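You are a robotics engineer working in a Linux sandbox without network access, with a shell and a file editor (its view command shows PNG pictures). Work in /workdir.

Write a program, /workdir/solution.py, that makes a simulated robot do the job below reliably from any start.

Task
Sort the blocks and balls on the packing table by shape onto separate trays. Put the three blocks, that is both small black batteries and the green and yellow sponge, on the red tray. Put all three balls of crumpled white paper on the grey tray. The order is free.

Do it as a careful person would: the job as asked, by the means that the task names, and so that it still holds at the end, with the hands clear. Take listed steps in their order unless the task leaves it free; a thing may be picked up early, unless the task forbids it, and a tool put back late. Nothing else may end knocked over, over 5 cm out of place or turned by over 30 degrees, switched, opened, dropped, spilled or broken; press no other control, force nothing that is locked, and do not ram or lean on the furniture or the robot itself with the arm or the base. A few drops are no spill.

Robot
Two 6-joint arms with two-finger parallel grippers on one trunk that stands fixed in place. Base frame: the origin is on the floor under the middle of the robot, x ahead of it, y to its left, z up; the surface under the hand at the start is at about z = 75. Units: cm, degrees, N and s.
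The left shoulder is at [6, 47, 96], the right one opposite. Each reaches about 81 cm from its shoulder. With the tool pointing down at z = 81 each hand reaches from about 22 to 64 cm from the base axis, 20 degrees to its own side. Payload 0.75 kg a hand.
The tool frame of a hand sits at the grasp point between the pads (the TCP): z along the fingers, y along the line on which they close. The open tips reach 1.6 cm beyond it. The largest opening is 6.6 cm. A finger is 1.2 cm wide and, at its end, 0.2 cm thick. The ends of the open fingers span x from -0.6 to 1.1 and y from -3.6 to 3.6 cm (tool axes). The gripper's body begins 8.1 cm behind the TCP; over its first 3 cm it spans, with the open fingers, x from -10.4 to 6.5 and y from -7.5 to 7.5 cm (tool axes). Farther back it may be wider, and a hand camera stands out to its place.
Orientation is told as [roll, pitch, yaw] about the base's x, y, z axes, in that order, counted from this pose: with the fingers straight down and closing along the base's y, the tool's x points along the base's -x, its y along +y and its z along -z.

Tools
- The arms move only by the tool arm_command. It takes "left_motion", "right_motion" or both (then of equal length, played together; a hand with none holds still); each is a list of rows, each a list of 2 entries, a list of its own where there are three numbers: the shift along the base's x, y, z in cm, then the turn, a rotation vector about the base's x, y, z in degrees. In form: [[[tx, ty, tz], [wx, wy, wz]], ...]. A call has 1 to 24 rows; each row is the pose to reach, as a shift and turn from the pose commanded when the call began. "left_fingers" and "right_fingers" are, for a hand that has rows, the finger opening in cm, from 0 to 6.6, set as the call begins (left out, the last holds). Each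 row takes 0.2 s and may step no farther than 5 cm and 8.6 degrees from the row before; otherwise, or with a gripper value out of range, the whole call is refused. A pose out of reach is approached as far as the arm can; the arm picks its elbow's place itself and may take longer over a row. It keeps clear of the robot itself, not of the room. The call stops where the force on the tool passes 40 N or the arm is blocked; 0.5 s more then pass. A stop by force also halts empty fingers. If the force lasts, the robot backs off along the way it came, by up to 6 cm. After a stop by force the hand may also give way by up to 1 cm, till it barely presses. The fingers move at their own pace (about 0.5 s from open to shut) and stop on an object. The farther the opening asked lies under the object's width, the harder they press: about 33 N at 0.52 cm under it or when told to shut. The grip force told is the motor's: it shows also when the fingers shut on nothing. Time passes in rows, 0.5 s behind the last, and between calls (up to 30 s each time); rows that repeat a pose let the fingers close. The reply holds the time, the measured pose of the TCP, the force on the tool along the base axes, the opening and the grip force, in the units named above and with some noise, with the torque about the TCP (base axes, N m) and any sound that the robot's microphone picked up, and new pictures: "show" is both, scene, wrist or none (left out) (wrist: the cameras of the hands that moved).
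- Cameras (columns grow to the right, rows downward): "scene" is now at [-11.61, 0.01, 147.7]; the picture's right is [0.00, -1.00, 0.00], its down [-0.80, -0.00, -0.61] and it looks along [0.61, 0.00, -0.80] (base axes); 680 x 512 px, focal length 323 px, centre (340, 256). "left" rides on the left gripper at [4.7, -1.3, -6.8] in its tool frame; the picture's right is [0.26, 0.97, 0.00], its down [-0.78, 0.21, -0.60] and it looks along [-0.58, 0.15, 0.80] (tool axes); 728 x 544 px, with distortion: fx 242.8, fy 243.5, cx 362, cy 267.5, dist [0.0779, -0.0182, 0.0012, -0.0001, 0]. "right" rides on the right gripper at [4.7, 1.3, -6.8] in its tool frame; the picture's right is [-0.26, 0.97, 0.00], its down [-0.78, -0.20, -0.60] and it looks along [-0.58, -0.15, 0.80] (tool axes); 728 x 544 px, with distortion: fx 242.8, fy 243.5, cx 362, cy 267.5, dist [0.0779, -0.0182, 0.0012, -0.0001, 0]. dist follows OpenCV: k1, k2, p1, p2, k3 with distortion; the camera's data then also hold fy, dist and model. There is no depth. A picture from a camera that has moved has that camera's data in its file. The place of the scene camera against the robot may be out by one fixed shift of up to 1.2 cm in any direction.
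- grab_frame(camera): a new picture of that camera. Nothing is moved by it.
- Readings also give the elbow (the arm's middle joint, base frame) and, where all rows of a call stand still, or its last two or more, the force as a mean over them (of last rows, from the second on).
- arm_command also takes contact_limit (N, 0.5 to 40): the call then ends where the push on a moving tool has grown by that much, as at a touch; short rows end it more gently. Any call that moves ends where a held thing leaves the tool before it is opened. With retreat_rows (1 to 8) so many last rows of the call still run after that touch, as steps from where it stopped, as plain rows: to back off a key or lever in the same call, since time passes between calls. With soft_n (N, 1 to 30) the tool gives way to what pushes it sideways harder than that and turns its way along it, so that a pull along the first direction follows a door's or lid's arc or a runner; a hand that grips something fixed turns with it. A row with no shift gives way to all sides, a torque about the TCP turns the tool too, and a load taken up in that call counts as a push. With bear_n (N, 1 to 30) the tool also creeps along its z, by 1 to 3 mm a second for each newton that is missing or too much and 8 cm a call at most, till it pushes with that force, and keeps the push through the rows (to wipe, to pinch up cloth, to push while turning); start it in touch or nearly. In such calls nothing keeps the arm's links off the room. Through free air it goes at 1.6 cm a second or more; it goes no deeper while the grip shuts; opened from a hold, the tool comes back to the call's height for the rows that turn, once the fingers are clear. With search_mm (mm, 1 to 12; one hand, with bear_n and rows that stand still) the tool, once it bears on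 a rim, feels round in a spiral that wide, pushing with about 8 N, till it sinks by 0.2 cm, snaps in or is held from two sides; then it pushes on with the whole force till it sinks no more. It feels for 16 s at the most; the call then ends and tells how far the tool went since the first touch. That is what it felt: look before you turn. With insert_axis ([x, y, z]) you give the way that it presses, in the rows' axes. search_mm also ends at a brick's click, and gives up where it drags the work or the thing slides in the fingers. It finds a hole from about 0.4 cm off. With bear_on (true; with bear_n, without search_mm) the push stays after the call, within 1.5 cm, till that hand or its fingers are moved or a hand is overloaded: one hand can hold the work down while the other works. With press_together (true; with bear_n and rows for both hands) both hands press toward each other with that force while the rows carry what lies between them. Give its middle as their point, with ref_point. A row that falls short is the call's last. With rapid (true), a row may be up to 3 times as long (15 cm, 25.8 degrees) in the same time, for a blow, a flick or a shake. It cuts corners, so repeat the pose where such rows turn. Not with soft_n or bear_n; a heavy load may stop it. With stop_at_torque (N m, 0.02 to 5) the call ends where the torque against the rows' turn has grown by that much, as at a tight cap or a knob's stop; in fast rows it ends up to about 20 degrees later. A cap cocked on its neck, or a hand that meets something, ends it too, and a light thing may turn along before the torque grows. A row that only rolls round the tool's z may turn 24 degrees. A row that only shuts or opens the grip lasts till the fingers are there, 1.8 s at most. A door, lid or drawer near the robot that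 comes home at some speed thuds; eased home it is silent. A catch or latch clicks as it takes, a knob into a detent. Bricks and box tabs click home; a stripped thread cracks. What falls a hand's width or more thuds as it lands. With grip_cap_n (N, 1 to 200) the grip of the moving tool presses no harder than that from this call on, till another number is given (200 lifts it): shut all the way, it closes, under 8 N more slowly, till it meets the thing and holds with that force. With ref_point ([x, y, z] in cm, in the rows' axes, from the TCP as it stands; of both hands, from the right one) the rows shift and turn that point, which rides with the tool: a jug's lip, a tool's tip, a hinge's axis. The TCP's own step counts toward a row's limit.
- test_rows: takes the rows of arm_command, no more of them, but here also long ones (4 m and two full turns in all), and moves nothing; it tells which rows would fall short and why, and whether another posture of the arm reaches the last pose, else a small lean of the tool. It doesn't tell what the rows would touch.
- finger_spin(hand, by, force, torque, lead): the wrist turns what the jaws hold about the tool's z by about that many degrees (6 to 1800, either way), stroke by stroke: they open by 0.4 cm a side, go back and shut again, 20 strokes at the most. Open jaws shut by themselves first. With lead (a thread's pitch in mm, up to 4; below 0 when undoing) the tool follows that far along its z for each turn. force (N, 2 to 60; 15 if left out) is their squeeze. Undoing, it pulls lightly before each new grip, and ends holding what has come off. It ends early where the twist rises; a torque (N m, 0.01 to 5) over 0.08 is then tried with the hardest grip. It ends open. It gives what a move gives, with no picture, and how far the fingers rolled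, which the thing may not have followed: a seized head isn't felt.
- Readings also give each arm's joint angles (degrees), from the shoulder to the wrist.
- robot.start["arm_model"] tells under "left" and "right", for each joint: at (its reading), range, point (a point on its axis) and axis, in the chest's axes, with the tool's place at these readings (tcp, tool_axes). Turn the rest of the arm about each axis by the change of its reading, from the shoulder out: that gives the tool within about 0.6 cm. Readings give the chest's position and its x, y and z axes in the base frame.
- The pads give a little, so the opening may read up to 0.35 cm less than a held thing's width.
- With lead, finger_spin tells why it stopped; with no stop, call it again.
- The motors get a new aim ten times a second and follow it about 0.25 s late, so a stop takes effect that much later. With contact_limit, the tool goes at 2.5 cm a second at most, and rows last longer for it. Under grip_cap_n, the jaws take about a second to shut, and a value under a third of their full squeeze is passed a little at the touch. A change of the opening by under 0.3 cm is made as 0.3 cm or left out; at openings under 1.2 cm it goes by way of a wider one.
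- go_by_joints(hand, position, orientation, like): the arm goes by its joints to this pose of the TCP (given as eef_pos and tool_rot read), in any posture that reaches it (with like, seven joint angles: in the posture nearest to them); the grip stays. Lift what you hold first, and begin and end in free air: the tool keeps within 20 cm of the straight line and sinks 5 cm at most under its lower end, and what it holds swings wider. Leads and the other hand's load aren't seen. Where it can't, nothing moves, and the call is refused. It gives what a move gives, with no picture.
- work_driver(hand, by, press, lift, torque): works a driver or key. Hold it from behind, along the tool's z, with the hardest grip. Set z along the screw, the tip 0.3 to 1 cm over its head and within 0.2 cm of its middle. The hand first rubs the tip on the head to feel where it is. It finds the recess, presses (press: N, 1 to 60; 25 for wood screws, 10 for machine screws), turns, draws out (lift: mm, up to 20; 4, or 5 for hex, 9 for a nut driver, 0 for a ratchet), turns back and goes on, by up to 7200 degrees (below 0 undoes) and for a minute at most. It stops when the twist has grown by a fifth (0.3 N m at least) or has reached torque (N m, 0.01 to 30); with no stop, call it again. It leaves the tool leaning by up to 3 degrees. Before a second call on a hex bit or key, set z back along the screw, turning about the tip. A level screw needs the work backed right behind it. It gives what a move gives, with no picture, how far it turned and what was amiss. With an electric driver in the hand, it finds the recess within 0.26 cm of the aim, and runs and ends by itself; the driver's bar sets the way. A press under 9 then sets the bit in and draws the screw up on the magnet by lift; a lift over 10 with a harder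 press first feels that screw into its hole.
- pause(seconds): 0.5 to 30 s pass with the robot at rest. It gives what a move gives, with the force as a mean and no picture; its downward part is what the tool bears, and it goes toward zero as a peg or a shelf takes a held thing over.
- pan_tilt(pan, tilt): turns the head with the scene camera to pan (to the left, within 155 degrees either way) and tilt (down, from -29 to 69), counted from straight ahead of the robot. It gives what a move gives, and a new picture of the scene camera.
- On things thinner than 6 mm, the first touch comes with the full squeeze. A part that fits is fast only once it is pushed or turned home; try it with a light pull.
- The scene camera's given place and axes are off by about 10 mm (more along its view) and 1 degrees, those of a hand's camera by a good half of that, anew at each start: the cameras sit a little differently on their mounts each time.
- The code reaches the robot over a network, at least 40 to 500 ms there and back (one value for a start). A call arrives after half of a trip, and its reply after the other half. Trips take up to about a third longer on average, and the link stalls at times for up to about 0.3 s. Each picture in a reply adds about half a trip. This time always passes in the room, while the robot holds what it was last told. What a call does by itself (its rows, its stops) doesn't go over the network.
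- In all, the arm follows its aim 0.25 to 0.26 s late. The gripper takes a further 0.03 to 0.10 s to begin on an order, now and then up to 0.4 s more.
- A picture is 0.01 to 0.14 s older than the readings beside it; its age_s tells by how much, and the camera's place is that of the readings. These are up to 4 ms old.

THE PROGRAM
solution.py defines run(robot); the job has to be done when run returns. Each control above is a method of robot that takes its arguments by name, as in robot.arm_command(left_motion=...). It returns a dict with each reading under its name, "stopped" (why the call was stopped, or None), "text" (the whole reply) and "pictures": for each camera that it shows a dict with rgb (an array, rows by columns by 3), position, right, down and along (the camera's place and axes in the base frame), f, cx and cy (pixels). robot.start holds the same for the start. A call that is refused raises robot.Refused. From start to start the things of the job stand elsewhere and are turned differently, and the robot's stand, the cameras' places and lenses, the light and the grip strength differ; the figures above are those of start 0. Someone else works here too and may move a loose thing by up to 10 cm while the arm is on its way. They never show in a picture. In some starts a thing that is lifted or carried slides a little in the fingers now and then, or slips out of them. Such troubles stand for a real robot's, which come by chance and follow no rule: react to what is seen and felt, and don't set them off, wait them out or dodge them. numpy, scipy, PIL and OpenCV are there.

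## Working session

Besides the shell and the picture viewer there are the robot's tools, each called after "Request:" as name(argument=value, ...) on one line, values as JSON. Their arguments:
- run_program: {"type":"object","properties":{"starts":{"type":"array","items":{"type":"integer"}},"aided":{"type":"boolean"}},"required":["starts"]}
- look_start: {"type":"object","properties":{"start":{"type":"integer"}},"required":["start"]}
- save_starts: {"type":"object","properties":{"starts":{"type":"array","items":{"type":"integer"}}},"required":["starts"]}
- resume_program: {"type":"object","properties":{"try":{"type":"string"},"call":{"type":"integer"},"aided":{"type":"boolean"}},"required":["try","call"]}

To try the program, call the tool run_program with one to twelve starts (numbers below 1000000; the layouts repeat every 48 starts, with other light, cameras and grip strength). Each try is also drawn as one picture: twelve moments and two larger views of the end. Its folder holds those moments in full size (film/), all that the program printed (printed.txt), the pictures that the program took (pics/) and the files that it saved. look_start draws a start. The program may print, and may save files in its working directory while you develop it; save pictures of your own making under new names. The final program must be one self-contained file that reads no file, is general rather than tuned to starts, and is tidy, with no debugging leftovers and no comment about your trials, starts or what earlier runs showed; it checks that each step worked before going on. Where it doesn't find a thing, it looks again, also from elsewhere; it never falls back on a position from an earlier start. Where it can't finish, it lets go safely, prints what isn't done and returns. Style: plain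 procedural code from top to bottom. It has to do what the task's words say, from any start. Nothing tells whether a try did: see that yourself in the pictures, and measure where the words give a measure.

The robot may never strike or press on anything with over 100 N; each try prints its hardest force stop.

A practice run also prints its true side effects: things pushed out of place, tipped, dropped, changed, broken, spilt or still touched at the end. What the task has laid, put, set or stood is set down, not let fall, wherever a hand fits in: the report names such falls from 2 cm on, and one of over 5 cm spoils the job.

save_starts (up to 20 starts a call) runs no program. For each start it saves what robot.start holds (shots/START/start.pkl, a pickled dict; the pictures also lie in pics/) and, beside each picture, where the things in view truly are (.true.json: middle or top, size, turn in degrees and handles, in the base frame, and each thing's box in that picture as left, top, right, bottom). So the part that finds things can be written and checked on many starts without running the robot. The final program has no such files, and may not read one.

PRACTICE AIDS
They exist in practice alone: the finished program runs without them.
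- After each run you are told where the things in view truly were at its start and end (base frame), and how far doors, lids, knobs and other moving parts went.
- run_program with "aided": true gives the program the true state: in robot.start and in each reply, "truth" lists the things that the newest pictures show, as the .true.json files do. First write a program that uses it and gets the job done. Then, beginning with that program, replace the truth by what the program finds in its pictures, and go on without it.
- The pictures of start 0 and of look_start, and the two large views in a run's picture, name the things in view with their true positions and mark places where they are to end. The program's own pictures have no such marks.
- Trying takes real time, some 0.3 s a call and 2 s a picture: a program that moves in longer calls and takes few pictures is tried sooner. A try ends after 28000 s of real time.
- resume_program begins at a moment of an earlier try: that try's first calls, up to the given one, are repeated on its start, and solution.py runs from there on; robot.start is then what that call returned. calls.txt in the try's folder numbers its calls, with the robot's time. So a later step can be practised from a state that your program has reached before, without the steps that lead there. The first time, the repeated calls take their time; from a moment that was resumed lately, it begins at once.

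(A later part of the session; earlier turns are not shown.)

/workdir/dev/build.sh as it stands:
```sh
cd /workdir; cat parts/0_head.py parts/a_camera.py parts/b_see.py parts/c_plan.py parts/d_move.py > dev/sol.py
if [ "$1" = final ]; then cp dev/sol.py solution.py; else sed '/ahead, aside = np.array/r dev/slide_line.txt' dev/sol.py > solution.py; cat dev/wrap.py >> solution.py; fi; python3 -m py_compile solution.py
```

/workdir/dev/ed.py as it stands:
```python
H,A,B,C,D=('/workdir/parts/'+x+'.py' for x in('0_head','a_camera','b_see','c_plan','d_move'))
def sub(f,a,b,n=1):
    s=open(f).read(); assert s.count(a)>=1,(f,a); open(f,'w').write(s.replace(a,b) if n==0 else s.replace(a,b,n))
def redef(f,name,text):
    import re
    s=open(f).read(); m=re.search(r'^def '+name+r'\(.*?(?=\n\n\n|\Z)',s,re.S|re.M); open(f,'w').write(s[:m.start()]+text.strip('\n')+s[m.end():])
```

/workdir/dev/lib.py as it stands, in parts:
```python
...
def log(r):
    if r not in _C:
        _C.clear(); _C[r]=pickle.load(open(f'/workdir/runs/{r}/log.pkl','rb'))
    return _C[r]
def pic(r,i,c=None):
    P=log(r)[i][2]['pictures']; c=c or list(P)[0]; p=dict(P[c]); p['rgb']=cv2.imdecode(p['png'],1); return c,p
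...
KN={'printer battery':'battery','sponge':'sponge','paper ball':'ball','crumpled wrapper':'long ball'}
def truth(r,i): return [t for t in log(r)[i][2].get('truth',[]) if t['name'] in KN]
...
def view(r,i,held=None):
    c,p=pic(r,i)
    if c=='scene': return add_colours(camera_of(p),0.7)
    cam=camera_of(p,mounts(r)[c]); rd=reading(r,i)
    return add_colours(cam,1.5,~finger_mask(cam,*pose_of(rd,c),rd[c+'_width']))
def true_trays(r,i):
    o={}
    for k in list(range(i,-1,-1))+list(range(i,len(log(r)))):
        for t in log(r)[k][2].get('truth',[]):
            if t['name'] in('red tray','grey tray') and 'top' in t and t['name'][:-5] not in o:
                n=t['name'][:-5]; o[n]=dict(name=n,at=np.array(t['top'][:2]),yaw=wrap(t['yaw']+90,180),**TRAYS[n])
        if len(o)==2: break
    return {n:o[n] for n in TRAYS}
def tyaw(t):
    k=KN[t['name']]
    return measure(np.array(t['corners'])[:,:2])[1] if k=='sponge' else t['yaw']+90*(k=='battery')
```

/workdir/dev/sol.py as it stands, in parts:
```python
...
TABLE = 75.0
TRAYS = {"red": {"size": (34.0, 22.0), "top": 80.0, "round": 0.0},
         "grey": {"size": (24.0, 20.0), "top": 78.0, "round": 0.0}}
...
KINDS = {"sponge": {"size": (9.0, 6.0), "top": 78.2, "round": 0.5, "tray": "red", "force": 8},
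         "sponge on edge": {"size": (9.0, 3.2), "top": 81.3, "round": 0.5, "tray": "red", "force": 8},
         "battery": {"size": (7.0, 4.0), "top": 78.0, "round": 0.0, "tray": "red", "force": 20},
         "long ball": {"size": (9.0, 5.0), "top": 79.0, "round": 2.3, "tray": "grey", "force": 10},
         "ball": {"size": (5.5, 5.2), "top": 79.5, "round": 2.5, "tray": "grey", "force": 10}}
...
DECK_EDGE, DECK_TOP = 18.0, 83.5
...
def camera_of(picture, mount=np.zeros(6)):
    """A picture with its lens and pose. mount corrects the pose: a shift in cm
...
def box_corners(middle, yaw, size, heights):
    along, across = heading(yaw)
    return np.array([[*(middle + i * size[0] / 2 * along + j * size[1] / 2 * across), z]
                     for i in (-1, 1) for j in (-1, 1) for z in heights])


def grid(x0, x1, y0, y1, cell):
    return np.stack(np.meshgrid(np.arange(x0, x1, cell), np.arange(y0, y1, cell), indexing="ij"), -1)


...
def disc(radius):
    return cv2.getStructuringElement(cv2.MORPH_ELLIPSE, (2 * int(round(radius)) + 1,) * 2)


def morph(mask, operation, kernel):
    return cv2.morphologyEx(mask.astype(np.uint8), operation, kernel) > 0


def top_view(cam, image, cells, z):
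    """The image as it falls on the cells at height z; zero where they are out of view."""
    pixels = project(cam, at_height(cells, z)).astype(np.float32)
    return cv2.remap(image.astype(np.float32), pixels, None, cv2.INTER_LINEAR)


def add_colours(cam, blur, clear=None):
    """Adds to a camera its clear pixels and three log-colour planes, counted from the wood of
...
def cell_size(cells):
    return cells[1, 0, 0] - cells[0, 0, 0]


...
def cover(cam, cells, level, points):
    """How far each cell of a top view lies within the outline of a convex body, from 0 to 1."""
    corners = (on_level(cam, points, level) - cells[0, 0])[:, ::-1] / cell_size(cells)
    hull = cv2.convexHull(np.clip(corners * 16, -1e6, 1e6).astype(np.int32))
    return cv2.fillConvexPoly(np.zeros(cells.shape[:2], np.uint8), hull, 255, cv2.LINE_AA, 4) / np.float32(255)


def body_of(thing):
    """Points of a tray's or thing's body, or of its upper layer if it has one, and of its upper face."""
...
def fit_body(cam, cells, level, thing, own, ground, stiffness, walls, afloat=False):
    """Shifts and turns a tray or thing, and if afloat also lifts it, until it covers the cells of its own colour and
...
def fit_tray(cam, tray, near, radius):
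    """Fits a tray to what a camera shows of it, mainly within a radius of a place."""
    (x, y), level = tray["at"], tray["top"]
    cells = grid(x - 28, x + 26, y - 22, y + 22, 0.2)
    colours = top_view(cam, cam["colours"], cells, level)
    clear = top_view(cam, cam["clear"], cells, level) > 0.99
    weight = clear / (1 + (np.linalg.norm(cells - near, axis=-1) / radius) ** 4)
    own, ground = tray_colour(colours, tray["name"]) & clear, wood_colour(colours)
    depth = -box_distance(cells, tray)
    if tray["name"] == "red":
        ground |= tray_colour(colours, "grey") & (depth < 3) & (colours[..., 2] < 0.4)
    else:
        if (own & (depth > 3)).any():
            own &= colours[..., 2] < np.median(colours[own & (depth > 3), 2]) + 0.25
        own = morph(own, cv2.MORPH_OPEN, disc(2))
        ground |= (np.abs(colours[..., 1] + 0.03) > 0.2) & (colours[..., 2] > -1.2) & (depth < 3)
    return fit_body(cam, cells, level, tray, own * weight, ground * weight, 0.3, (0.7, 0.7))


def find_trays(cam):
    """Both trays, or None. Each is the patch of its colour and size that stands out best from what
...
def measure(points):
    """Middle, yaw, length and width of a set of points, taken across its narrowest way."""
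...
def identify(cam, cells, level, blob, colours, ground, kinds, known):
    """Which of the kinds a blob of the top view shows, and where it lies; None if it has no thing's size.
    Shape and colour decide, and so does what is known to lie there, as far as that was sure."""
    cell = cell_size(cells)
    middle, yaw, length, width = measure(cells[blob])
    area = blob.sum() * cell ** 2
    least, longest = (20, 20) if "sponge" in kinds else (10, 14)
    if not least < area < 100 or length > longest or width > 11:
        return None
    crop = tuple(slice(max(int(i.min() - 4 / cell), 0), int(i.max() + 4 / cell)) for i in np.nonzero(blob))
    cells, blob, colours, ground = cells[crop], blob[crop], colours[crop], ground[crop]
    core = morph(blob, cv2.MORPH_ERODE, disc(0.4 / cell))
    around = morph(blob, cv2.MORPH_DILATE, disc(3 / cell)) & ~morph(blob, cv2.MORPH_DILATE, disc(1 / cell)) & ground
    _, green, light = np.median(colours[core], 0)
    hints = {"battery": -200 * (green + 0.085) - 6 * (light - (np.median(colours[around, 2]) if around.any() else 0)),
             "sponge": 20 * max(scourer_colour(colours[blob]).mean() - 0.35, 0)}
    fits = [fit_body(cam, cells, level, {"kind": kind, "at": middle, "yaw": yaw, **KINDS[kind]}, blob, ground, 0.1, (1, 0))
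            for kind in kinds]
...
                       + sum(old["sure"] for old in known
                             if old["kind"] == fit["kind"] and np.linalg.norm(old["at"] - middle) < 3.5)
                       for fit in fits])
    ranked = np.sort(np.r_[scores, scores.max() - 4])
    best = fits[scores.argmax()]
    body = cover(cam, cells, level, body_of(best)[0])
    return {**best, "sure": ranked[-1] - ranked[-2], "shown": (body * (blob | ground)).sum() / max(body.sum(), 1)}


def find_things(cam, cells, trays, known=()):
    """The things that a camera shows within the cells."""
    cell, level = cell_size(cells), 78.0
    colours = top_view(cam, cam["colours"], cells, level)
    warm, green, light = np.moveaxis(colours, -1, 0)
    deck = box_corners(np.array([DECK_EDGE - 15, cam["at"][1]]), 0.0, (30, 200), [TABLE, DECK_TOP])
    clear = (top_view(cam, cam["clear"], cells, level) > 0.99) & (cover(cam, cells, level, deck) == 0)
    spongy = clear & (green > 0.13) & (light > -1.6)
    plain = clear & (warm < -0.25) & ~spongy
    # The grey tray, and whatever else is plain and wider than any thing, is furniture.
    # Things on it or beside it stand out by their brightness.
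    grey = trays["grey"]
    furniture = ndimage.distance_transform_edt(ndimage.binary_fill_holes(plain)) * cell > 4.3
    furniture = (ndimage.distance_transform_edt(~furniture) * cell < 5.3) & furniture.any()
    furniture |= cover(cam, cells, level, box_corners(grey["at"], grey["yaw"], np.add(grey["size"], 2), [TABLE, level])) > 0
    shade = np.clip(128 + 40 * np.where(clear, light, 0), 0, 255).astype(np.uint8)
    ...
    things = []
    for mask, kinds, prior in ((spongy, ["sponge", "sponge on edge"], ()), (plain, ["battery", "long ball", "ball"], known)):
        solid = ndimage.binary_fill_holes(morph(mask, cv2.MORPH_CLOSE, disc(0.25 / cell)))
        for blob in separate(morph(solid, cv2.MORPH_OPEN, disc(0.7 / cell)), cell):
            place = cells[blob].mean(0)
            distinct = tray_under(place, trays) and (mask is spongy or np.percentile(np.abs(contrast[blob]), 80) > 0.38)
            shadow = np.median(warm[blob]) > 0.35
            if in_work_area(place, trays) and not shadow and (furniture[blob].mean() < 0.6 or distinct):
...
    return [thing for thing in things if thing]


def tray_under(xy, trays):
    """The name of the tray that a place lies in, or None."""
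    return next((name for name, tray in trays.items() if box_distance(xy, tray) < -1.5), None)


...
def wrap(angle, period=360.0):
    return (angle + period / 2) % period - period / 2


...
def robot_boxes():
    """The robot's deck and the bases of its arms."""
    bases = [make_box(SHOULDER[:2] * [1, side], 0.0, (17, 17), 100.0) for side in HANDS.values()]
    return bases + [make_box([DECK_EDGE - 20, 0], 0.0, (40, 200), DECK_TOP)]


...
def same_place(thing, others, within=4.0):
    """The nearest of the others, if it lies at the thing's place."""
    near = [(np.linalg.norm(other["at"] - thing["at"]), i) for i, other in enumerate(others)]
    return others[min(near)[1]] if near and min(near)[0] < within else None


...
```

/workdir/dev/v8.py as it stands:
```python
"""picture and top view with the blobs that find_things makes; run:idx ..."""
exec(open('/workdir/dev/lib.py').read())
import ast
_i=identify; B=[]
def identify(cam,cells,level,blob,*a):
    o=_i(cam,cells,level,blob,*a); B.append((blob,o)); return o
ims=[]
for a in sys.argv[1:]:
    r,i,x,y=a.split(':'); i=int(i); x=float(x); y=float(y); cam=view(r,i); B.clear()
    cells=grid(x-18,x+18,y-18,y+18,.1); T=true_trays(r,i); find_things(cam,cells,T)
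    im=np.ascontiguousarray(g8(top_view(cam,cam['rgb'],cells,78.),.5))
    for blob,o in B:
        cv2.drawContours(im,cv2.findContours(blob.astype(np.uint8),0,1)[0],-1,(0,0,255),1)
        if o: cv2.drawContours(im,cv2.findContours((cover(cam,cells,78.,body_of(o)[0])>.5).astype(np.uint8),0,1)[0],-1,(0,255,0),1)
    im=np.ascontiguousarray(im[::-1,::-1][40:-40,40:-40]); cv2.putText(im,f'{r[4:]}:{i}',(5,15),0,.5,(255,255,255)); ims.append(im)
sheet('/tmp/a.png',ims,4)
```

View /tmp/a.png

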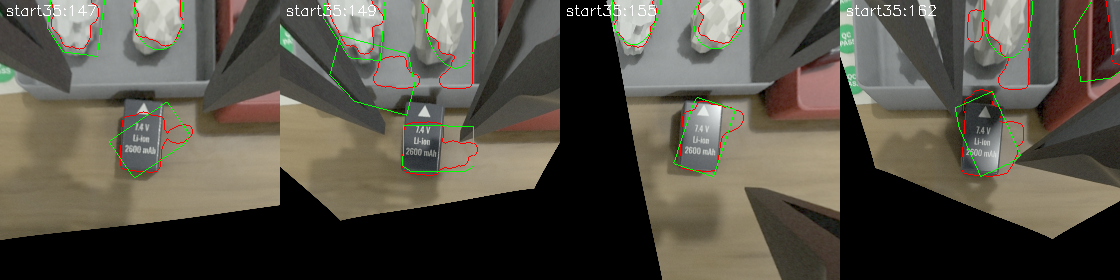

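```bash
cd /workdir && cat > dev/p2.py <<'E'
"""accuracy of find_things at the SIGHT frames (cached), against the program's truth; yaw is relative to the hand's error"""
exec(open('/workdir/dev/lib.py').read())
import os,re,ast
def frames(r):
    f=f'/tmp/p2_{r}.pkl'
    if not os.path.exists(f):
        L=open(f'/workdir/runs/{r}/trace.txt').read().split('\n'); F=[]
        for j,l in enumerate(L):
            if l.startswith('SURVEY ('): S=ast.literal_eval(l[7:])[0]
            if l.startswith('PLAN') and '[' in l:
                m=re.match(r'PLAN ([a-z ]+)(\[.*?\])y(-?\d+) s([\d.]+)',l); th=dict(kind=m[1],at=np.array(eval(m[2])),yaw=float(m[3]),sure=float(m[4]),**KINDS[m[1]])
            if l.startswith('SIGHT') and 'sponge' not in th['kind']:
                i=int([x for x in L[j-2:j] if 'grab_frame' in x][0].split()[0][1:])
                t=[t for t in truth(r,i) if np.linalg.norm(t['centre'][:2]-th['at'])<3.5]
                if not t: continue
                cam=view(r,i); cam.pop('rgb'); cam['colours']=cam['colours'].astype(np.float32)
                F.append(dict(r=r,i=i,cam=cam,th=th,t=t[0],trays={n:dict(name=n,at=np.array(S[n][:2]),yaw=S[n][2],**TRAYS[n]) for n in TRAYS}))
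        pickle.dump(F,open(f,'wb'))
    return pickle.load(open(f,'rb'))
A=[]
for r in sys.argv[1:]:
    for d in frames(r):
        th=d['th']; x,y=th['at']; s=same_place(th,[o for o in find_things(d['cam'],grid(x-18,x+18,y-18,y+18,.1),d['trays'],[th]) if o['shown']>.5],5)
        if not s or s['kind']!=KN[d['t']['name']]: print(r,d['i'],KN[d['t']['name']],s and s['kind']); continue
        e=s['at']-d['t']['centre'][:2]; dy=0 if s['kind']=='ball' else wrap(s['yaw']-tyaw(d['t']),180); A.append([*e,dy])
        if abs(dy)>11 or np.abs(e).max()>2.2: print(r,d['i'],s['kind'],e,round(dy))
print(len(A),np.std(A,0))
E
R="028_start35 028_start28 028_start4 028_start27 028_start30 028_start33 019_start14 019_start17 019_start9"; (python3 dev/p2.py $(echo $R | cut -d' ' -f1-4) > /tmp/o1 2>&1 & python3 dev/p2.py $(echo $R | cut -d' ' -f5-) > /tmp/o2 2>&1; wait); cat /tmp/o1 /tmp/o2
python3 - <<'E'
exec(open('/workdir/dev/ed.py').read())
sub(B,'''    deck = box_corners(np.array([DECK_EDGE - 15, cam["at"][1]]), 0.0, (30, 200), [TABLE, DECK_TOP])
    clear = (top_view(cam, cam["clear"], cells, level) > 0.99) & (cover(cam, cells, level, deck) == 0)
''','''    clear = top_view(cam, cam["clear"], cells, level) > 0.99
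    for box in robot_boxes():
        if box["top"] < cam["at"][2] - 2:
            clear &= cover(cam, cells, level, body_of(box)[0]) == 0
''')
sub(B,'''                things.append(identify(cam, cells, level, blob, colours, clear & ~solid, kinds, prior))''',
'''                ground = clear & ~solid & (bool(distinct) | ~(furniture & (warm < -0.25)))
                things.append(identify(cam, cells, level, blob, colours, ground, kinds, prior))''')
sub(B,'''    fits = [fit_body(cam, cells, level, {"kind": kind, "at": middle, "yaw": yaw, **KINDS[kind]}, blob, ground, 0.1, (1, 0))
            for kind in kinds]
    scores = np.array([hints.get(fit["kind"], 0) - 16.5 * fit["clash"] / area
                       + sum(old["sure"] for old in known
                             if old["kind"] == fit["kind"] and np.linalg.norm(old["at"] - middle) < 3.5)
                       for fit in fits])
''','''    fits, scores = [], np.zeros(len(kinds))
    for i, kind in enumerate(kinds):
        olds = [old for old in known if old["kind"] == kind and np.linalg.norm(old["at"] - middle) < 3.5]
        guesses = [{"kind": kind, "at": middle, "yaw": guess, **KINDS[kind]} for guess in [yaw] + [old["yaw"] for old in olds]]
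        fits.append(min((fit_body(cam, cells, level, guess, blob, ground, 0.1, (1, 0)) for guess in guesses),
                        key=lambda fit: fit["clash"]))
        scores[i] = hints.get(kind, 0) - 16.5 * fits[i]["clash"] / area + sum(old["sure"] for old in olds)
''')
E
echo AFTER; (python3 dev/p2.py $(echo $R | cut -d' ' -f1-4) > /tmp/o1 2>&1 & python3 dev/p2.py $(echo $R | cut -d' ' -f5-) > /tmp/o2 2>&1; wait); cat /tmp/o1 /tmp/o2
```

```text
028_start35 149 battery [-0.65 -1.97] -87
028_start35 157 battery [ 0.1  -1.02] -41
028_start35 159 battery [ 0.07 -1.12] -30
028_start35 162 battery [ 0.71 -0.95] 29
028_start35 275 battery [-2.47  1.37] 7
028_start27 21 long ball [0.23 1.07] -22
51 [ 0.51  0.72 15.11]
53 [0.34 0.57 3.02]
AFTER
028_start35 149 battery [-0.64 -1.94] -88
028_start35 159 battery [ 0.27 -1.23] -29
028_start35 162 battery [ 0.89 -1.05] 24
028_start27 21 long ball [0.23 1.07] -22
51 [ 0.28  0.72 13.81]
53 [0.32 0.56 2.91]
```

```bash
cd /workdir && cat > /tmp/s.py <<'E'
exec(open('/workdir/dev/lib.py').read())
for i in (149,162):
    cam=view('028_start35',i); print(i)
    for name,p in (('bat',(40,9.1)),('bat',(42,8.5)),('bat far',(44,9)),('gloss',(40.5,5.5)),('gloss',(40.5,4.3)),('gloss',(40.5,3)),('wood',(35,14)),('tray',(50,11)),('paper',(53.5,15.7))):
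        c=grid(p[0]-.4,p[0]+.4,p[1]-.4,p[1]+.4,.1); print(name,np.median(top_view(cam,cam['colours'],c,78.).reshape(-1,3),0),end=' ')
    print()
# all blobs: median warm of true things
exec(open('/workdir/dev/p2.py').read().split('A=[]')[0])
W={}
for r in "028_start35 028_start28 028_start4 028_start27 028_start30 028_start33 019_start14 019_start17 019_start9".split():
    for d in frames(r):
        x,y=d['th']['at']; cells=grid(x-18,x+18,y-18,y+18,.1); s=same_place(d['th'],find_things(d['cam'],cells,d['trays'],[d['th']]),5)
        if s:
            m=morph(cover(d['cam'],cells,78.,body_of(s)[0])>.5,cv2.MORPH_ERODE,disc(6))&(top_view(d['cam'],d['cam']['clear'],cells,78.)>.99)
            W.setdefault(s['kind'],[]).append(np.percentile(top_view(d['cam'],d['cam']['colours'],cells,78.)[m][:,0],[50,90]))
for k in W: print(k,np.percentile(W[k],[0,10,50,90,100],axis=0).T)
E
python3 /tmp/s.py
```

```text
149
bat [-0.68 -0.11 -0.12] bat [-0.71 -0.12  0.26] bat far [-0.81 -0.13 -0.4 ] gloss [-0.28 -0.09  0.28] gloss [-0.26 -0.08  0.33] gloss [-0.25 -0.08  0.3 ] wood [ 0.    0.01 -0.18] tray [-0.72 -0.12  0.44] paper [-0.65 -0.11  0.9 ] 
162
bat [-0.71 -0.12  0.29] bat [-0.69 -0.11 -0.74] bat far [-0.82 -0.09 -1.61] gloss [-0.31 -0.09  0.19] gloss [-0.25 -0.08  0.16] gloss [-0.23 -0.03 -1.7 ] wood [0. 0. 0.] tray [-0.64 -0.11 -1.02] paper [-0.56 -0.13 -1.13] 
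ball [[-0.57 -0.55 -0.49 -0.45 -0.44]
 [-0.55 -0.51 -0.45 -0.35 -0.3 ]]
battery [[-0.81 -0.78 -0.71 -0.61 -0.58]
 [-0.69 -0.67 -0.59 -0.28  0.05]]
long ball [[-0.66 -0.65 -0.57 -0.51 -0.5 ]
 [-0.64 -0.64 -0.49 -0.43 -0.28]]
```

```bash
cd /workdir && cat > dev/p3.py <<'E'
"""scene-camera identification over the logged surveys"""
exec(open('/workdir/dev/lib.py').read())
import os
def frames(r):
    f=f'/tmp/p3_{r}.pkl'
    if not os.path.exists(f):
        F=[]
        for i,(n,k,d) in enumerate(log(r)):
            if n=='grab_frame' and k['camera']=='scene':
                cam=view(r,i); T=find_trays(cam); F.append((i,pic(r,i)[1],T,truth(r,i),true_trays(r,i)))
        pickle.dump(F[1:8],open(f,'wb'))
    return pickle.load(open(f,'rb'))
n=0; Y=[]; S=[]
for r in sys.argv[1:]:
    o=[]
    for i,p,T,tr,TT in frames(r):
        cam=add_colours(camera_of(p),.7); th=find_things(cam,grid(12,90,-66,66,.25),T); sh=T['grey']['at']-TT['grey']['at']; used=[]
        for t in tr:
            s=same_place({'at':t['centre'][:2]+sh},th,3.5); n+=1; used.append(id(s)); where='T' if tray_under(np.array(t['centre'][:2]),TT) else ''
            if not s or s['kind']!=KN[t['name']]: o.append(f"{i}:{KN[t['name']]}{where}>{s and s['kind']}")
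            elif not where:
                S.append(s['sure'])
                if s['kind']!='ball': Y.append(wrap(s['yaw']-tyaw(t),180))
        o+=[f"{i}:+{s['kind']}{np.round(s['at'])}" for s in th if id(s) not in used]
    if o: print(r[4:],*o)
print(n,np.std(Y),np.abs(Y).max(),np.percentile(S,[0,5,25]))
E
cat > dev/pp.sh <<'E'
R="028_start35 028_start28 028_start4 028_start27 028_start30 028_start33 019_start14 019_start17 019_start9 $2"; cd /workdir
(python3 dev/$1.py $(echo $R | tr ' ' '\n' | sed -n 'p;n') > /tmp/o1 2>&1 & python3 dev/$1.py $(echo $R | tr ' ' '\n' | sed -n 'n;p') > /tmp/o2 2>&1; wait); cat /tmp/o1 /tmp/o2
E
sh dev/pp.sh p3
python3 - <<'E'
exec(open('/workdir/dev/ed.py').read())
sub(B,'''    fits, scores = [], np.zeros(len(kinds))
''','''    # Gloss on the wood beside a plain thing is pale too, but less so.
    own = blob if "sponge" in kinds else blob * np.clip(-5 * colours[..., 0] - 1.15, 0, 1)
    fits, scores = [], np.zeros(len(kinds))
''')
sub(B,'guess, blob, ground, 0.1, (1, 0))','guess, own, ground, 0.1, (1, 0))')
E
echo AFTER; sh dev/pp.sh p3; sh dev/pp.sh p2
```

```text
start35 144:long ballT>ball 167:long ballT>ball 263:long ballT>ball
start4 49:long ballT>ball 81:long ballT>ball 114:long ballT>ball 143:long ballT>ball 153:long ballT>ball 183:long ballT>ball
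start30 47:+long ball[ 21. -30.] 109:+long ball[ 20. -30.] 138:+battery[ 20. -29.] 170:+long ball[ 21. -29.]
start14 47:long ballT>ball 77:long ballT>ball 107:long ballT>ball 169:long ballT>ball 199:long ballT>ball 232:long ballT>ball
start9 115:long ballT>ball 149:long ballT>ball 218:long ballT>ball 334:long ballT>ball
210 2.924023739452575 8.051457015782518 [1.57 2.41 4.  ]
start27 53:long ballT>ball 86:long ballT>ball 118:long ballT>ball 148:long ballT>ball 178:long ballT>ball 237:long ballT>ball
start33 75:long ballT>ball 105:long ballT>ball 138:long ballT>ball 192:long ballT>ball 223:long ballT>ball
start17 16:battery>long ball 48:battery>long ball 78:battery>long ball 191:battery>long ball 221:battery>long ball 221:long ballT>ball 227:battery>long ball 227:long ballT>ball
168 7.012204549305626 18.900996076710555 [0.3  2.24 3.3 ]
AFTER
start35 144:long ballT>ball 167:long ballT>ball 263:long ballT>ball
start4 49:long ballT>ball 81:long ballT>ball 114:long ballT>ball 143:long ballT>ball 153:long ballT>ball 183:long ballT>ball
start30 47:+long ball[ 21. -30.] 109:+long ball[ 20. -30.] 138:+battery[ 20. -29.] 170:+long ball[ 21. -29.]
start14 47:long ballT>ball 77:long ballT>ball 107:long ballT>ball 169:long ballT>ball 199:long ballT>ball 232:long ballT>ball
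start9 115:long ballT>ball 149:long ballT>ball 218:long ballT>ball 334:long ballT>ball
210 2.8775619499469016 8.093324557862445 [1.51 2.03 4.  ]
start27 53:long ballT>ball 86:long ballT>ball 118:long ballT>ball 148:long ballT>ball 178:long ballT>ball 237:long ballT>ball
start33 75:long ballT>ball 105:long ballT>ball 138:long ballT>ball 192:long ballT>ball 223:long ballT>ball
start17 16:battery>long ball 48:battery>long ball 78:battery>long ball 191:battery>long ball 221:battery>long ball 221:long ballT>ball 227:battery>long ball 227:long ballT>ball
168 7.698500017321406 21.207707578270004 [0.29 1.84 3.22]
57 [0.3  0.63 2.49]
028_start27 21 long ball [-0.   0.8] -13
47 [0.23 0.56 3.39]
```

```bash
cd /workdir && python3 dev/v8.py 028_start30:47:26:-30 028_start30:138:26:-30 028_start35:263:26:50 019_start17:16:30:0
```

```text
(no output)
```

View /tmp/a.png

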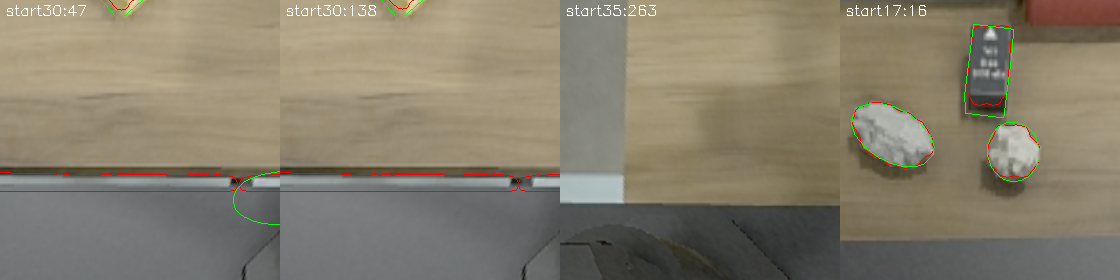

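```bash
cd /workdir && cat > /tmp/s.py <<'E'
exec(open('/workdir/dev/lib.py').read())
import os
_i=identify; R=[]
def identify(cam,cells,level,blob,colours,*a):
    o=_i(cam,cells,level,blob,colours,*a); c=cell_size(cells)
    if o:
        ring=morph(blob,cv2.MORPH_DILATE,disc(3/c))&~morph(blob,cv2.MORPH_DILATE,disc(1/c))
        o['wood']=((colours[ring,0]>-.22)&(colours[ring,1]>-.15)&(top_view(cam,cam['clear'],cells,level)[ring]>.99)).mean(); o['w']=measure(cells[blob])[3]
    return o
def test(tag,cam,tr):
    T=find_trays(cam)
    if not T: return
    for s in find_things(cam,grid(12,90,-66,66,.25),T):
        if tray_under(s['at'],T): continue
        real=min(np.linalg.norm(s['at']-t['centre'][:2]) for t in tr)<5.5
        if not real or s['wood']<.62 or s['shown']<.85: print(tag,'real' if real else 'PHANTOM',s['kind'],np.round(s['at']),np.round([s['wood'],s['shown'],s['w']],2))
for s in range(48):
    S=pickle.load(open(f'/workdir/shots/{s}/start.pkl','rb')); tr=[t for t in json.load(open(f'/workdir/shots/{s}/pics/000_scene.true.json'))['things'] if t['name'] in KN]
    test(s,add_colours(camera_of(S['pictures']['scene']),.7),tr)
for r,i in (('028_start30',47),('028_start30',138),('028_start35',263),('028_start35',306),('028_start28',26),('028_start33',15)):
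    while log(r)[i][0]!='grab_frame' or 'scene' not in log(r)[i][2]['pictures']: i+=1
    test(r,view(r,i),truth(r,i))
E
python3 /tmp/s.py
```

```text
1 real battery [23.  0.] [0.9  0.8  3.69]
5 real long ball [23. 19.] [0.71 0.77 4.75]
6 real long ball [22. 16.] [0.74 0.53 4.42]
12 real sponge [ 23. -27.] [0.95 0.73 7.  ]
12 real battery [22. 12.] [0.95 0.59 4.35]
12 PHANTOM long ball [22. 34.] [1.   0.59 4.75]
17 real battery [ 23. -20.] [0.63 0.72 5.25]
18 real battery [23. 17.] [0.5  0.78 6.75]
19 real battery [22. -3.] [0.78 0.6  4.07]
19 real battery [23. 11.] [0.79 0.67 4.25]
20 real battery [ 23. -12.] [0.66 0.65 4.34]
24 real battery [ 21. -18.] [0.72 0.48 4.25]
27 real battery [48.  7.] [0.77 0.73 4.15]
28 real long ball [23. 16.] [0.69 0.74 4.75]
29 real long ball [21. 23.] [0.84 0.5  4.2 ]
31 real battery [24.  5.] [0.71 0.84 4.99]
33 real battery [ 25. -17.] [0.71 0.81 4.25]
33 real battery [21.  6.] [0.63 0.36 3.25]
34 real battery [24. -3.] [0.89 0.69 4.25]
35 real sponge [ 24. -25.] [0.91 0.74 7.75]
35 real long ball [21. 16.] [0.73 0.33 2.5 ]
35 real battery [39.  9.] [0.85 0.59 4.  ]
37 real battery [ 23. -29.] [0.89 0.76 4.5 ]
40 real battery [22. 13.] [0.7  0.42 3.  ]
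41 real battery [23.  1.] [0.73 0.68 4.49]
43 real battery [ 25. -19.] [0.61 0.95 7.07]
45 real long ball [24. 20.] [0.7  0.85 5.45]
45 PHANTOM battery [ 75. -16.] [0.   0.6  4.25]
028_start30 PHANTOM long ball [ 21. -30.] [0.45 0.31 1.5 ]
028_start30 PHANTOM battery [ 20. -29.] [0.44 0.29 1.5 ]
028_start35 real battery [40.  9.] [0.84 0.63 4.  ]
028_start33 real battery [22.  6.] [0.6  0.54 4.  ]
```

```bash
cd /workdir && grep ALIGN runs/028_*/trace.txt; python3 - <<'E'
s=open('/tmp/s.py').read(); exec(s[:s.index('for s in range(48)')])
import ast
for r in '028_start35 028_start30 028_start33 028_start28 028_start27 028_start4'.split():
    sh=[ast.literal_eval(l[12:])[1] for l in open(f'/workdir/runs/{r}/trace.txt') if l.startswith('ALIGN')][-1]
    for i,(n,k,d) in list(enumerate(log(r)))[5:]:
        if n=='grab_frame' and k['camera']=='scene':
            cam=camera_of(pic(r,i)[1]); cam['at'][:2]+=sh; test(f'{r}:{i}',add_colours(cam,.7),truth(r,i))
E
```

```text
runs/028_start27/trace.txt:ALIGN_SCENE (True, [-1.39, 0.46])
runs/028_start28/trace.txt:ALIGN_SCENE (True, [-2.23, 1.03])
runs/028_start30/trace.txt:ALIGN_SCENE (True, [-1.95, 0.81])
runs/028_start33/trace.txt:ALIGN_SCENE (True, [-0.71, -0.25])
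runs/028_start35/trace.txt:ALIGN_SCENE (True, [3.06, -0.96])
runs/028_start4/trace.txt:ALIGN_SCENE (True, [0.01, -1.42])
028_start35:15 real long ball [24. 16.] [0.56 0.96 6.25]
028_start35:15 real battery [43.  8.] [0.84 0.61 4.  ]
028_start35:46 real long ball [24. 16.] [0.56 0.97 6.25]
028_start35:46 real battery [43.  8.] [0.84 0.62 4.  ]
028_start35:83 real long ball [24. 16.] [0.55 0.97 6.25]
028_start35:83 real battery [43.  8.] [0.84 0.62 4.  ]
028_start35:113 real long ball [24. 16.] [0.56 0.96 6.25]
028_start35:113 real battery [43.  8.] [0.83 0.61 4.  ]
028_start35:144 real battery [43.  8.] [0.84 0.63 4.  ]
028_start35:167 real battery [43.  8.] [0.83 0.63 4.  ]
028_start35:263 real battery [43.  8.] [0.84 0.63 4.  ]
028_start35:268 real battery [43.  8.] [0.83 0.62 4.  ]
028_start33:15 real battery [ 25. -17.] [0.72 0.84 5.  ]
028_start33:15 real battery [21.  6.] [0.62 0.39 3.25]
028_start33:44 real battery [21.  6.] [0.63 0.39 3.5 ]
028_start33:75 real battery [21.  6.] [0.62 0.39 3.25]
028_start33:105 real battery [21.  6.] [0.62 0.38 3.25]
028_start33:138 real battery [21.  6.] [0.63 0.37 3.25]
028_start33:192 real battery [21.  6.] [0.63 0.4  3.25]
028_start28:16 real long ball [21. 17.] [0.79 0.46 3.  ]
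028_start28:26 real long ball [21. 17.] [0.79 0.44 3.  ]
028_start28:57 real long ball [21. 17.] [0.79 0.45 3.25]
028_start28:88 real long ball [21. 17.] [0.79 0.46 3.25]
028_start28:119 real long ball [21. 17.] [0.79 0.46 3.25]
028_start28:139 real long ball [21. 17.] [0.79 0.46 3.  ]
028_start28:229 real long ball [21. 17.] [0.79 0.44 3.  ]
028_start27:17 real battery [46.  7.] [0.77 0.72 4.32]
028_start27:53 real battery [46.  7.] [0.76 0.74 4.27]
028_start27:86 real battery [46.  7.] [0.76 0.73 4.26]
028_start27:118 real battery [46.  7.] [0.77 0.68 4.28]
028_start27:148 real battery [46.  7.] [0.76 0.69 4.28]
```

```bash
cd /workdir && python3 - <<'E'
exec(open('/workdir/dev/ed.py').read())
sub(B,'if not least < area < 100 or length > longest or width > 11:','if not (least < area < 100 and length < longest and 2 < width < 11):')
E
sh dev/build.sh
```

```text
(no output)
```

Request:
run_program(starts=[15,19,34,37,40,45], aided=true)

```text
start 15: the program ran to its end; ended at 636 s after 452 calls; force stops 0; side effects: none; picture: runs/029_start15/film.png
truly, at the start (base frame, cm): printer battery middle [26.1, -14.6, 76.5], turned -153.0 degrees; red tray top [67.9, -13.5, 75.3], turned -80.0 degrees; printer battery middle [30.5, 10.8, 76.5], turned 180.0 degrees; sponge middle [39.3, -31.6, 76.6]; crumpled wrapper middle [35.9, 21.9, 77.0], turned 105.0 degrees; grey tray top [63.0, 11.5, 75.4], turned -90.0 degrees; paper ball middle [35.5, -0.7, 77.2], turned 6.0 degrees; paper ball middle [41.7, 35.2, 77.2], turned 28.0 degrees; green pass sticker middle [55.0, 25.1, 75.1], turned -90.0 degrees; parcel scale tare button middle [53.8, 39.0, 76.9], slid to -0.0 (shut 0.0, open 0.2); green pass sticker middle [60.0, 25.5, 75.1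], turned -80.0 degrees; sticker sheet middle [60.0, 25.5, 75.0], turned -86.0 degrees; grey tray middle [63.0, 11.5, 76.5], turned -90.0 degrees; green pass sticker middle [65.0, 25.8, 75.1], turned -70.0 degrees
truly, at the end (base frame, cm): printer battery middle [26.1, -14.6, 76.5], turned -153.0 degrees; red tray top [67.6, -12.8, 75.3], turned -83.0 degrees; printer battery middle [54.7, -8.7, 76.9], turned 101.0 degrees; sponge middle [65.7, -10.4, 77.0]; crumpled wrapper middle [66.3, 15.4, 77.4], turned 143.0 degrees; grey tray top [63.0, 11.5, 75.4], turned -90.0 degrees; paper ball middle [57.6, 8.8, 77.7], turned 4.0 degrees; paper ball middle [56.4, 16.3, 77.7], turned -9.0 degrees; parcel scale tare button middle [53.8, 39.0, 76.9], slid to -0.0 (shut 0.0, open 0.2); mailer box right flap middle [66.7, -52.4, 82.6], turned to 152.0 degrees (shut 0.0, open 180.0); parcel scale middle [64.5, 46.5, 75.9], turned -90.0 degrees; long wrapped lamp middle [66.8, -46.2, 77.4], turned -88.0 degrees; short wrapped lamp middle [64.3, -37.3, 77.4], turned -88.0 degrees; long wrapped lamp middle [66.1, -41.5, 77.4], turned -88.0 degrees; mailer box middle [65.9, -39.2, 78.0], turned -88.0 degrees
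truly, parts that move: parcel scale tare button slides from 0 (shut) to 2 (open) mm: -0 at the start, -0 to -0 on the way, -0 at the end; mailer box right flap turns from 0 (shut) to 180 (open) degrees: 152 at the start, 152 to 152 on the way, 152 at the end; mailer box left flap turns from 0 (shut) to 180 (open) degrees: 180.1 at the start, 180.1 to 180.1 on the way, 180.1 at the end; mailer box lid turns from 0 (shut) to 180 (open) degrees: 180.4 at the start, 180.4 to 180.4 on the way, 180.4 at the end
Not done: the red tray lacks 1 of its 3 things

start 19: the program ran to its end; ended at 381 s after 236 calls; force stops 0; side effects: none; picture: runs/029_start19/film.png
truly, at the start (base frame, cm): printer battery middle [23.7, -3.3, 76.5], turned -132.0 degrees; red tray top [61.3, -8.6, 75.3], turned 94.0 degrees; printer battery middle [24.1, 10.6, 76.5], turned 14.0 degrees; sponge middle [32.2, -21.2, 76.6]; crumpled wrapper middle [28.4, 23.2, 77.0], turned 9.0 degrees; grey tray top [58.0, 16.5, 75.4], turned -90.0 degrees; paper ball middle [33.2, 3.4, 77.2], turned 102.0 degrees; paper ball middle [38.2, 19.0, 77.2], turned 165.0 degrees; green pass sticker middle [50.0, 30.1, 75.1], turned -90.0 degrees; grey tray middle [58.0, 16.5, 76.5], turned -90.0 degrees; green pass sticker middle [55.0, 30.5, 75.1], turned -80.0 degrees; sticker sheet middle [55.0, 30.5, 75.0], turned -86.0 degrees; green pass sticker middle [60.0, 30.8, 75.1], turned -70.0 degrees; parcel scale tare button middle [48.7, 44.1, 76.9], slid to -0.0 (shut 0.0, open 0.2); marker pen middle [71.0, 32.0, 75.9], turned -70.0 degrees; red tray middle [61.3, -8.6, 77.5], turned 94.0 degrees
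truly, at the end (base frame, cm): printer battery middle [60.0, -9.0, 76.9], turned 106.0 degrees; red tray top [61.3, -8.6, 75.3], turned 94.0 degrees; printer battery middle [50.4, -3.3, 76.9], turned -72.0 degrees; sponge middle [50.0, -11.3, 77.0]; crumpled wrapper middle [53.1, 13.0, 77.4], turned -3.0 degrees; grey tray top [58.0, 16.5, 75.4], turned -90.0 degrees; paper ball middle [51.7, 19.4, 77.7], turned 103.0 degrees; paper ball middle [60.1, 19.1, 77.7], turned 148.0 degrees; parcel scale tare button middle [48.7, 44.1, 76.9], slid to -0.0 (shut 0.0, open 0.2); mailer box right flap middle [61.7, -47.4, 82.6], turned to 152.0 degrees (shut 0.0, open 180.0); parcel scale middle [59.5, 51.5, 75.9], turned -90.0 degrees; green pass sticker middle [50.0, 30.2, 75.1], turned -90.0 degrees; long wrapped lamp middle [61.8, -41.1, 77.4], turned -88.0 degrees; long wrapped lamp middle [61.1, -36.5, 77.4], turned -88.0 degrees; green pass sticker middle [55.0, 30.5, 75.1], turned -80.0 degrees; sticker sheet middle [55.0, 30.5, 75.0], turned -86.0 degrees
truly, parts that move: parcel scale tare button slides from 0 (shut) to 2 (open) mm: -0 at the start, -0 to -0 on the way, -0 at the end; mailer box left flap turns from 0 (shut) to 180 (open) degrees: 180.1 at the start, 180.1 to 180.1 on the way, 180.1 at the end; mailer box right flap turns from 0 (shut) to 180 (open) degrees: 152 at the start, 152 to 152 on the way, 152 at the end; mailer box lid turns from 0 (shut) to 180 (open) degrees: 180.4 at the start, 180.4 to 180.4 on the way, 180.4 at the end
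Done: the blocks are on the red tray, the balls on the grey tray.

start 34: the program ran to its end; ended at 421 s after 262 calls; force stops 0; side effects: none; picture: runs/029_start34/film.png
truly, at the start (base frame, cm): printer battery middle [26.9, -14.4, 76.5], turned -10.0 degrees; red tray top [60.9, -18.7, 75.3], turned 80.0 degrees; printer battery middle [25.3, -1.2, 76.5], turned -106.0 degrees; sponge middle [44.3, -42.9, 76.6]; crumpled wrapper middle [29.1, 12.7, 77.0], turned 22.0 degrees; grey tray top [58.0, 6.5, 75.4], turned -90.0 degrees; paper ball middle [35.3, -4.4, 77.2], turned 33.0 degrees; paper ball middle [26.0, 22.8, 77.2], turned -105.0 degrees; mailer box left flap middle [60.7, -30.4, 80.8], turned to 180.1 degrees (shut 0.0, open 180.0); long wrapped lamp middle [60.6, -37.3, 77.4], turned -89.0 degrees; short wrapped lamp middle [59.3, -42.3, 77.4], turned -88.0 degrees; green pass sticker middle [50.0, 20.1, 75.1], turned -90.0 degrees; red tray middle [60.9, -18.7, 77.5], turned 80.0 degrees; mailer box middle [60.9, -44.2, 78.0], turned -88.0 degrees; grey tray middle [58.0, 6.5, 76.5], turned -90.0 degrees; long wrapped lamp middle [61.1, -46.5, 77.4], turned -88.0 degrees
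truly, at the end (base frame, cm): printer battery middle [50.8, -20.5, 76.9], turned -60.0 degrees; red tray top [60.9, -18.7, 75.3], turned 80.0 degrees; printer battery middle [52.7, -12.5, 76.9], turned 104.0 degrees; sponge middle [60.4, -17.5, 77.0]; crumpled wrapper middle [61.8, 10.9, 77.4], turned -30.0 degrees; grey tray top [57.9, 6.6, 75.4], turned -90.0 degrees; paper ball middle [52.8, 3.1, 77.7], turned 54.0 degrees; paper ball middle [52.3, 11.7, 77.7], turned -128.0 degrees; parcel scale tare button middle [48.8, 34.0, 76.9], slid to -0.0 (shut 0.0, open 0.2); mailer box right flap middle [61.7, -57.4, 82.6], turned to 152.0 degrees (shut 0.0, open 180.0); short wrapped lamp middle [59.3, -42.3, 77.4], turned -88.0 degrees; long wrapped lamp middle [61.1, -46.5, 77.4], turned -88.0 degrees; long wrapped lamp middle [61.8, -51.2, 77.4], turned -88.0 degrees; mailer box middle [60.9, -44.2, 78.0], turned -88.0 degrees; parcel scale middle [59.5, 41.5, 75.9], turned -90.0 degrees; long wrapped lamp middle [60.6, -37.3, 77.4], turned -89.0 degrees
truly, parts that move: mailer box left flap turns from 0 (shut) to 180 (open) degrees: 180.1 at the start, 180.1 to 180.1 on the way, 180.1 at the end; mailer box right flap turns from 0 (shut) to 180 (open) degrees: 152 at the start, 152 to 152 on the way, 152 at the end; mailer box lid turns from 0 (shut) to 180 (open) degrees: 180.4 at the start, 180.4 to 180.4 on the way, 180.4 at the end; parcel scale tare button slides from 0 (shut) to 2 (open) mm: -0 at the start, -0 to -0 on the way, -0 at the end
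Done: the blocks are on the red tray, the balls on the grey tray.

start 37: the program ran to its end; ended at 380 s after 225 calls; force stops 0; side effects: none; picture: runs/029_start37/film.png
truly, at the start (base frame, cm): printer battery middle [25.7, -28.3, 76.5], turned 121.0 degrees; red tray top [53.6, -21.1, 75.3], turned 89.0 degrees; printer battery middle [38.5, 4.4, 76.5], turned -63.0 degrees; sponge middle [27.7, -43.3, 76.6]; crumpled wrapper middle [27.1, 17.5, 77.0], turned -126.0 degrees; grey tray top [58.0, 6.5, 75.4], turned -90.0 degrees; paper ball middle [27.6, 0.1, 77.2], turned -157.0 degrees; paper ball middle [40.0, 23.9, 77.2], turned -9.0 degrees; red tray middle [53.6, -21.1, 77.5], turned 89.0 degrees; mailer box left flap middle [60.7, -30.4, 80.8], turned to 180.1 degrees (shut 0.0, open 180.0); green pass sticker middle [50.0, 20.1, 75.1], turned -90.0 degrees; long wrapped lamp middle [60.6, -37.3, 77.4], turned -89.0 degrees; green pass sticker middle [55.0, 20.5, 75.1], turned -80.0 degrees; sticker sheet middle [55.0, 20.5, 75.0], turned -86.0 degrees; short wrapped lamp middle [59.3, -42.3, 77.4], turned -88.0 degrees; grey tray middle [58.0, 6.5, 76.5], turned -90.0 degrees
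truly, at the end (base frame, cm): printer battery middle [50.0, -16.7, 76.9], turned 70.0 degrees; red tray top [53.6, -21.1, 75.3], turned 89.0 degrees; printer battery middle [59.1, -19.9, 76.9], turned -35.0 degrees; sponge middle [43.0, -25.4, 77.0]; crumpled wrapper middle [52.4, 9.7, 77.4], turned -47.0 degrees; grey tray top [57.6, 6.8, 75.4], turned -90.0 degrees; paper ball middle [61.2, 9.2, 77.7], turned -148.0 degrees; paper ball middle [51.9, 2.1, 77.7], turned -42.0 degrees; mailer box right flap middle [61.7, -57.4, 82.6], turned to 152.0 degrees (shut 0.0, open 180.0); short wrapped lamp middle [59.3, -42.3, 77.4], turned -88.0 degrees; long wrapped lamp middle [61.1, -46.5, 77.4], turned -88.0 degrees; long wrapped lamp middle [61.8, -51.1, 77.4], turned -88.0 degrees; mailer box middle [61.0, -44.2, 78.0], turned -88.0 degrees; parcel scale middle [59.5, 41.5, 75.9], turned -90.0 degrees; long wrapped lamp middle [60.6, -37.3, 77.4], turned -89.0 degrees; mailer box left flap middle [60.7, -30.4, 80.8], turned to 180.1 degrees (shut 0.0, open 180.0)
truly, parts that move: mailer box left flap turns from 0 (shut) to 180 (open) degrees: 180.1 at the start, 180.1 to 180.1 on the way, 180.1 at the end; mailer box right flap turns from 0 (shut) to 180 (open) degrees: 152 at the start, 152 to 152 on the way, 152 at the end; parcel scale tare button slides from 0 (shut) to 2 (open) mm: -0 at the start, -0 to -0 on the way, -0 at the end; mailer box lid turns from 0 (shut) to 180 (open) degrees: 180.4 at the start, 180.4 to 180.4 on the way, 180.4 at the end
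Done: the blocks are on the red tray, the balls on the grey tray.

start 40: the program ran to its end; ended at 499 s after 275 calls; force stops 0; side effects: none; picture: runs/029_start40/film.png
truly, at the start (base frame, cm): printer battery middle [29.8, -22.6, 76.5], turned 165.0 degrees; red tray top [55.1, -12.5, 75.3], turned 85.0 degrees; printer battery middle [22.9, 15.1, 76.5], turned 170.0 degrees; sponge middle [26.8, -39.3, 76.6]; crumpled wrapper middle [33.0, 19.1, 77.0], turned -108.0 degrees; grey tray top [53.0, 11.5, 75.4], turned -90.0 degrees; paper ball middle [30.9, 6.6, 77.2], turned -30.0 degrees; paper ball middle [28.0, 31.0, 77.2], turned -118.0 degrees; mailer box left flap middle [55.7, -25.4, 80.8], turned to 180.1 degrees (shut 0.0, open 180.0); red tray middle [55.1, -12.5, 77.5], turned 85.0 degrees; long wrapped lamp middle [55.6, -32.3, 77.4], turned -89.0 degrees; green pass sticker middle [45.0, 25.1, 75.1], turned -90.0 degrees; short wrapped lamp middle [54.3, -37.3, 77.4], turned -88.0 degrees; grey tray middle [53.0, 11.5, 76.5], turned -90.0 degrees; green pass sticker middle [50.0, 25.5, 75.1], turned -80.0 degrees; sticker sheet middle [50.0, 25.5, 75.0], turned -86.0 degrees
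truly, at the end (base frame, cm): printer battery middle [43.8, -16.2, 76.9], turned 85.0 degrees; red tray top [55.1, -12.5, 75.3], turned 85.0 degrees; printer battery middle [45.0, -7.1, 76.9], turned 130.0 degrees; sponge middle [52.2, -11.9, 77.0]; crumpled wrapper middle [56.0, 14.9, 77.4], turned -31.0 degrees; grey tray top [53.0, 11.5, 75.4], turned -90.0 degrees; paper ball middle [46.6, 7.5, 77.7], turned -41.0 degrees; paper ball middle [46.6, 15.0, 77.7], turned -157.0 degrees; mailer box right flap middle [56.7, -52.4, 82.6], turned to 152.0 degrees (shut 0.0, open 180.0); long wrapped lamp middle [56.8, -46.2, 77.4], turned -88.0 degrees; long wrapped lamp middle [56.1, -41.5, 77.4], turned -88.0 degrees; parcel scale middle [54.5, 46.5, 75.9], turned -90.0 degrees; short wrapped lamp middle [54.3, -37.3, 77.4], turned -88.0 degrees; mailer box middle [55.9, -39.2, 78.0], turned -88.0 degrees; long wrapped lamp middle [55.6, -32.3, 77.4], turned -89.0 degrees; blue bin middle [59.9, -73.2, 81.5], turned -96.0 degrees
truly, parts that move: mailer box left flap turns from 0 (shut) to 180 (open) degrees: 180.1 at the start, 180.1 to 180.1 on the way, 180.1 at the end; parcel scale tare button slides from 0 (shut) to 2 (open) mm: -0 at the start, -0 to -0 on the way, -0 at the end; mailer box right flap turns from 0 (shut) to 180 (open) degrees: 152 at the start, 152 to 152 on the way, 152 at the end; mailer box lid turns from 0 (shut) to 180 (open) degrees: 180.4 at the start, 180.4 to 180.4 on the way, 180.4 at the end
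Done: the blocks are on the red tray, the balls on the grey tray.

start 45: the program ran to its end; ended at 432 s after 274 calls; force stops 0; side effects: none; picture: runs/029_start45/film.png
truly, at the start (base frame, cm): printer battery middle [37.2, 2.6, 76.5], turned 90.0 degrees; red tray top [62.0, -9.5, 75.3], turned -86.0 degrees; printer battery middle [37.5, 14.6, 76.5], turned 47.0 degrees; sponge middle [36.7, -34.9, 76.6]; crumpled wrapper middle [23.6, 18.6, 77.0], turned 142.0 degrees; grey tray top [58.0, 16.5, 75.4], turned -90.0 degrees; paper ball middle [29.2, 2.4, 77.2], turned 171.0 degrees; paper ball middle [38.0, 28.0, 77.2], turned -30.0 degrees; green pass sticker middle [50.0, 30.1, 75.1], turned -90.0 degrees; green pass sticker middle [55.0, 30.5, 75.1], turned -80.0 degrees; sticker sheet middle [55.0, 30.5, 75.0], turned -86.0 degrees; grey tray middle [58.0, 16.5, 76.5], turned -90.0 degrees; green pass sticker middle [60.0, 30.8, 75.1], turned -70.0 degrees; parcel scale tare button middle [48.8, 44.0, 76.9], slid to -0.0 (shut 0.0, open 0.2); mailer box left flap middle [60.7, -20.4, 80.8], turned to 180.1 degrees (shut 0.0, open 180.0); red tray middle [62.0, -9.5, 77.5], turned -86.0 degrees
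truly, at the end (base frame, cm): printer battery middle [51.4, -4.6, 76.9], turned 126.0 degrees; red tray top [62.0, -9.5, 75.3], turned -86.0 degrees; printer battery middle [51.5, -12.2, 76.9], turned -70.0 degrees; sponge middle [60.2, -7.6, 77.0]; crumpled wrapper middle [61.9, 18.9, 77.4], turned -37.0 degrees; grey tray top [58.0, 16.5, 75.4], turned -90.0 degrees; paper ball middle [51.4, 21.9, 77.7], turned 150.0 degrees; paper ball middle [51.7, 13.3, 77.7], turned -48.0 degrees; parcel scale tare button middle [48.8, 44.0, 76.9], slid to -0.0 (shut 0.0, open 0.2); mailer box right flap middle [61.7, -47.4, 82.6], turned to 152.0 degrees (shut 0.0, open 180.0); parcel scale middle [59.5, 51.5, 75.9], turned -90.0 degrees; green pass sticker middle [50.0, 30.1, 75.1], turned -90.0 degrees; long wrapped lamp middle [61.8, -41.2, 77.4], turned -88.0 degrees; green pass sticker middle [55.0, 30.5, 75.1], turned -80.0 degrees; sticker sheet middle [55.0, 30.5, 75.0], turned -86.0 degrees; long wrapped lamp middle [61.1, -36.5, 77.4], turned -88.0 degrees
truly, parts that move: parcel scale tare button slides from 0 (shut) to 2 (open) mm: -0 at the start, -0 to -0 on the way, -0 at the end; mailer box left flap turns from 0 (shut) to 180 (open) degrees: 180.1 at the start, 179.6 to 180.1 on the way, 179.6 at the end; mailer box right flap turns from 0 (shut) to 180 (open) degrees: 152 at the start, 152 to 152 on the way, 152 at the end; mailer box lid turns from 0 (shut) to 180 (open) degrees: 180.4 at the start, 180.4 to 180.4 on the way, 180.4 at the end
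Not done: the grey tray lacks 3 of its 3 things
```

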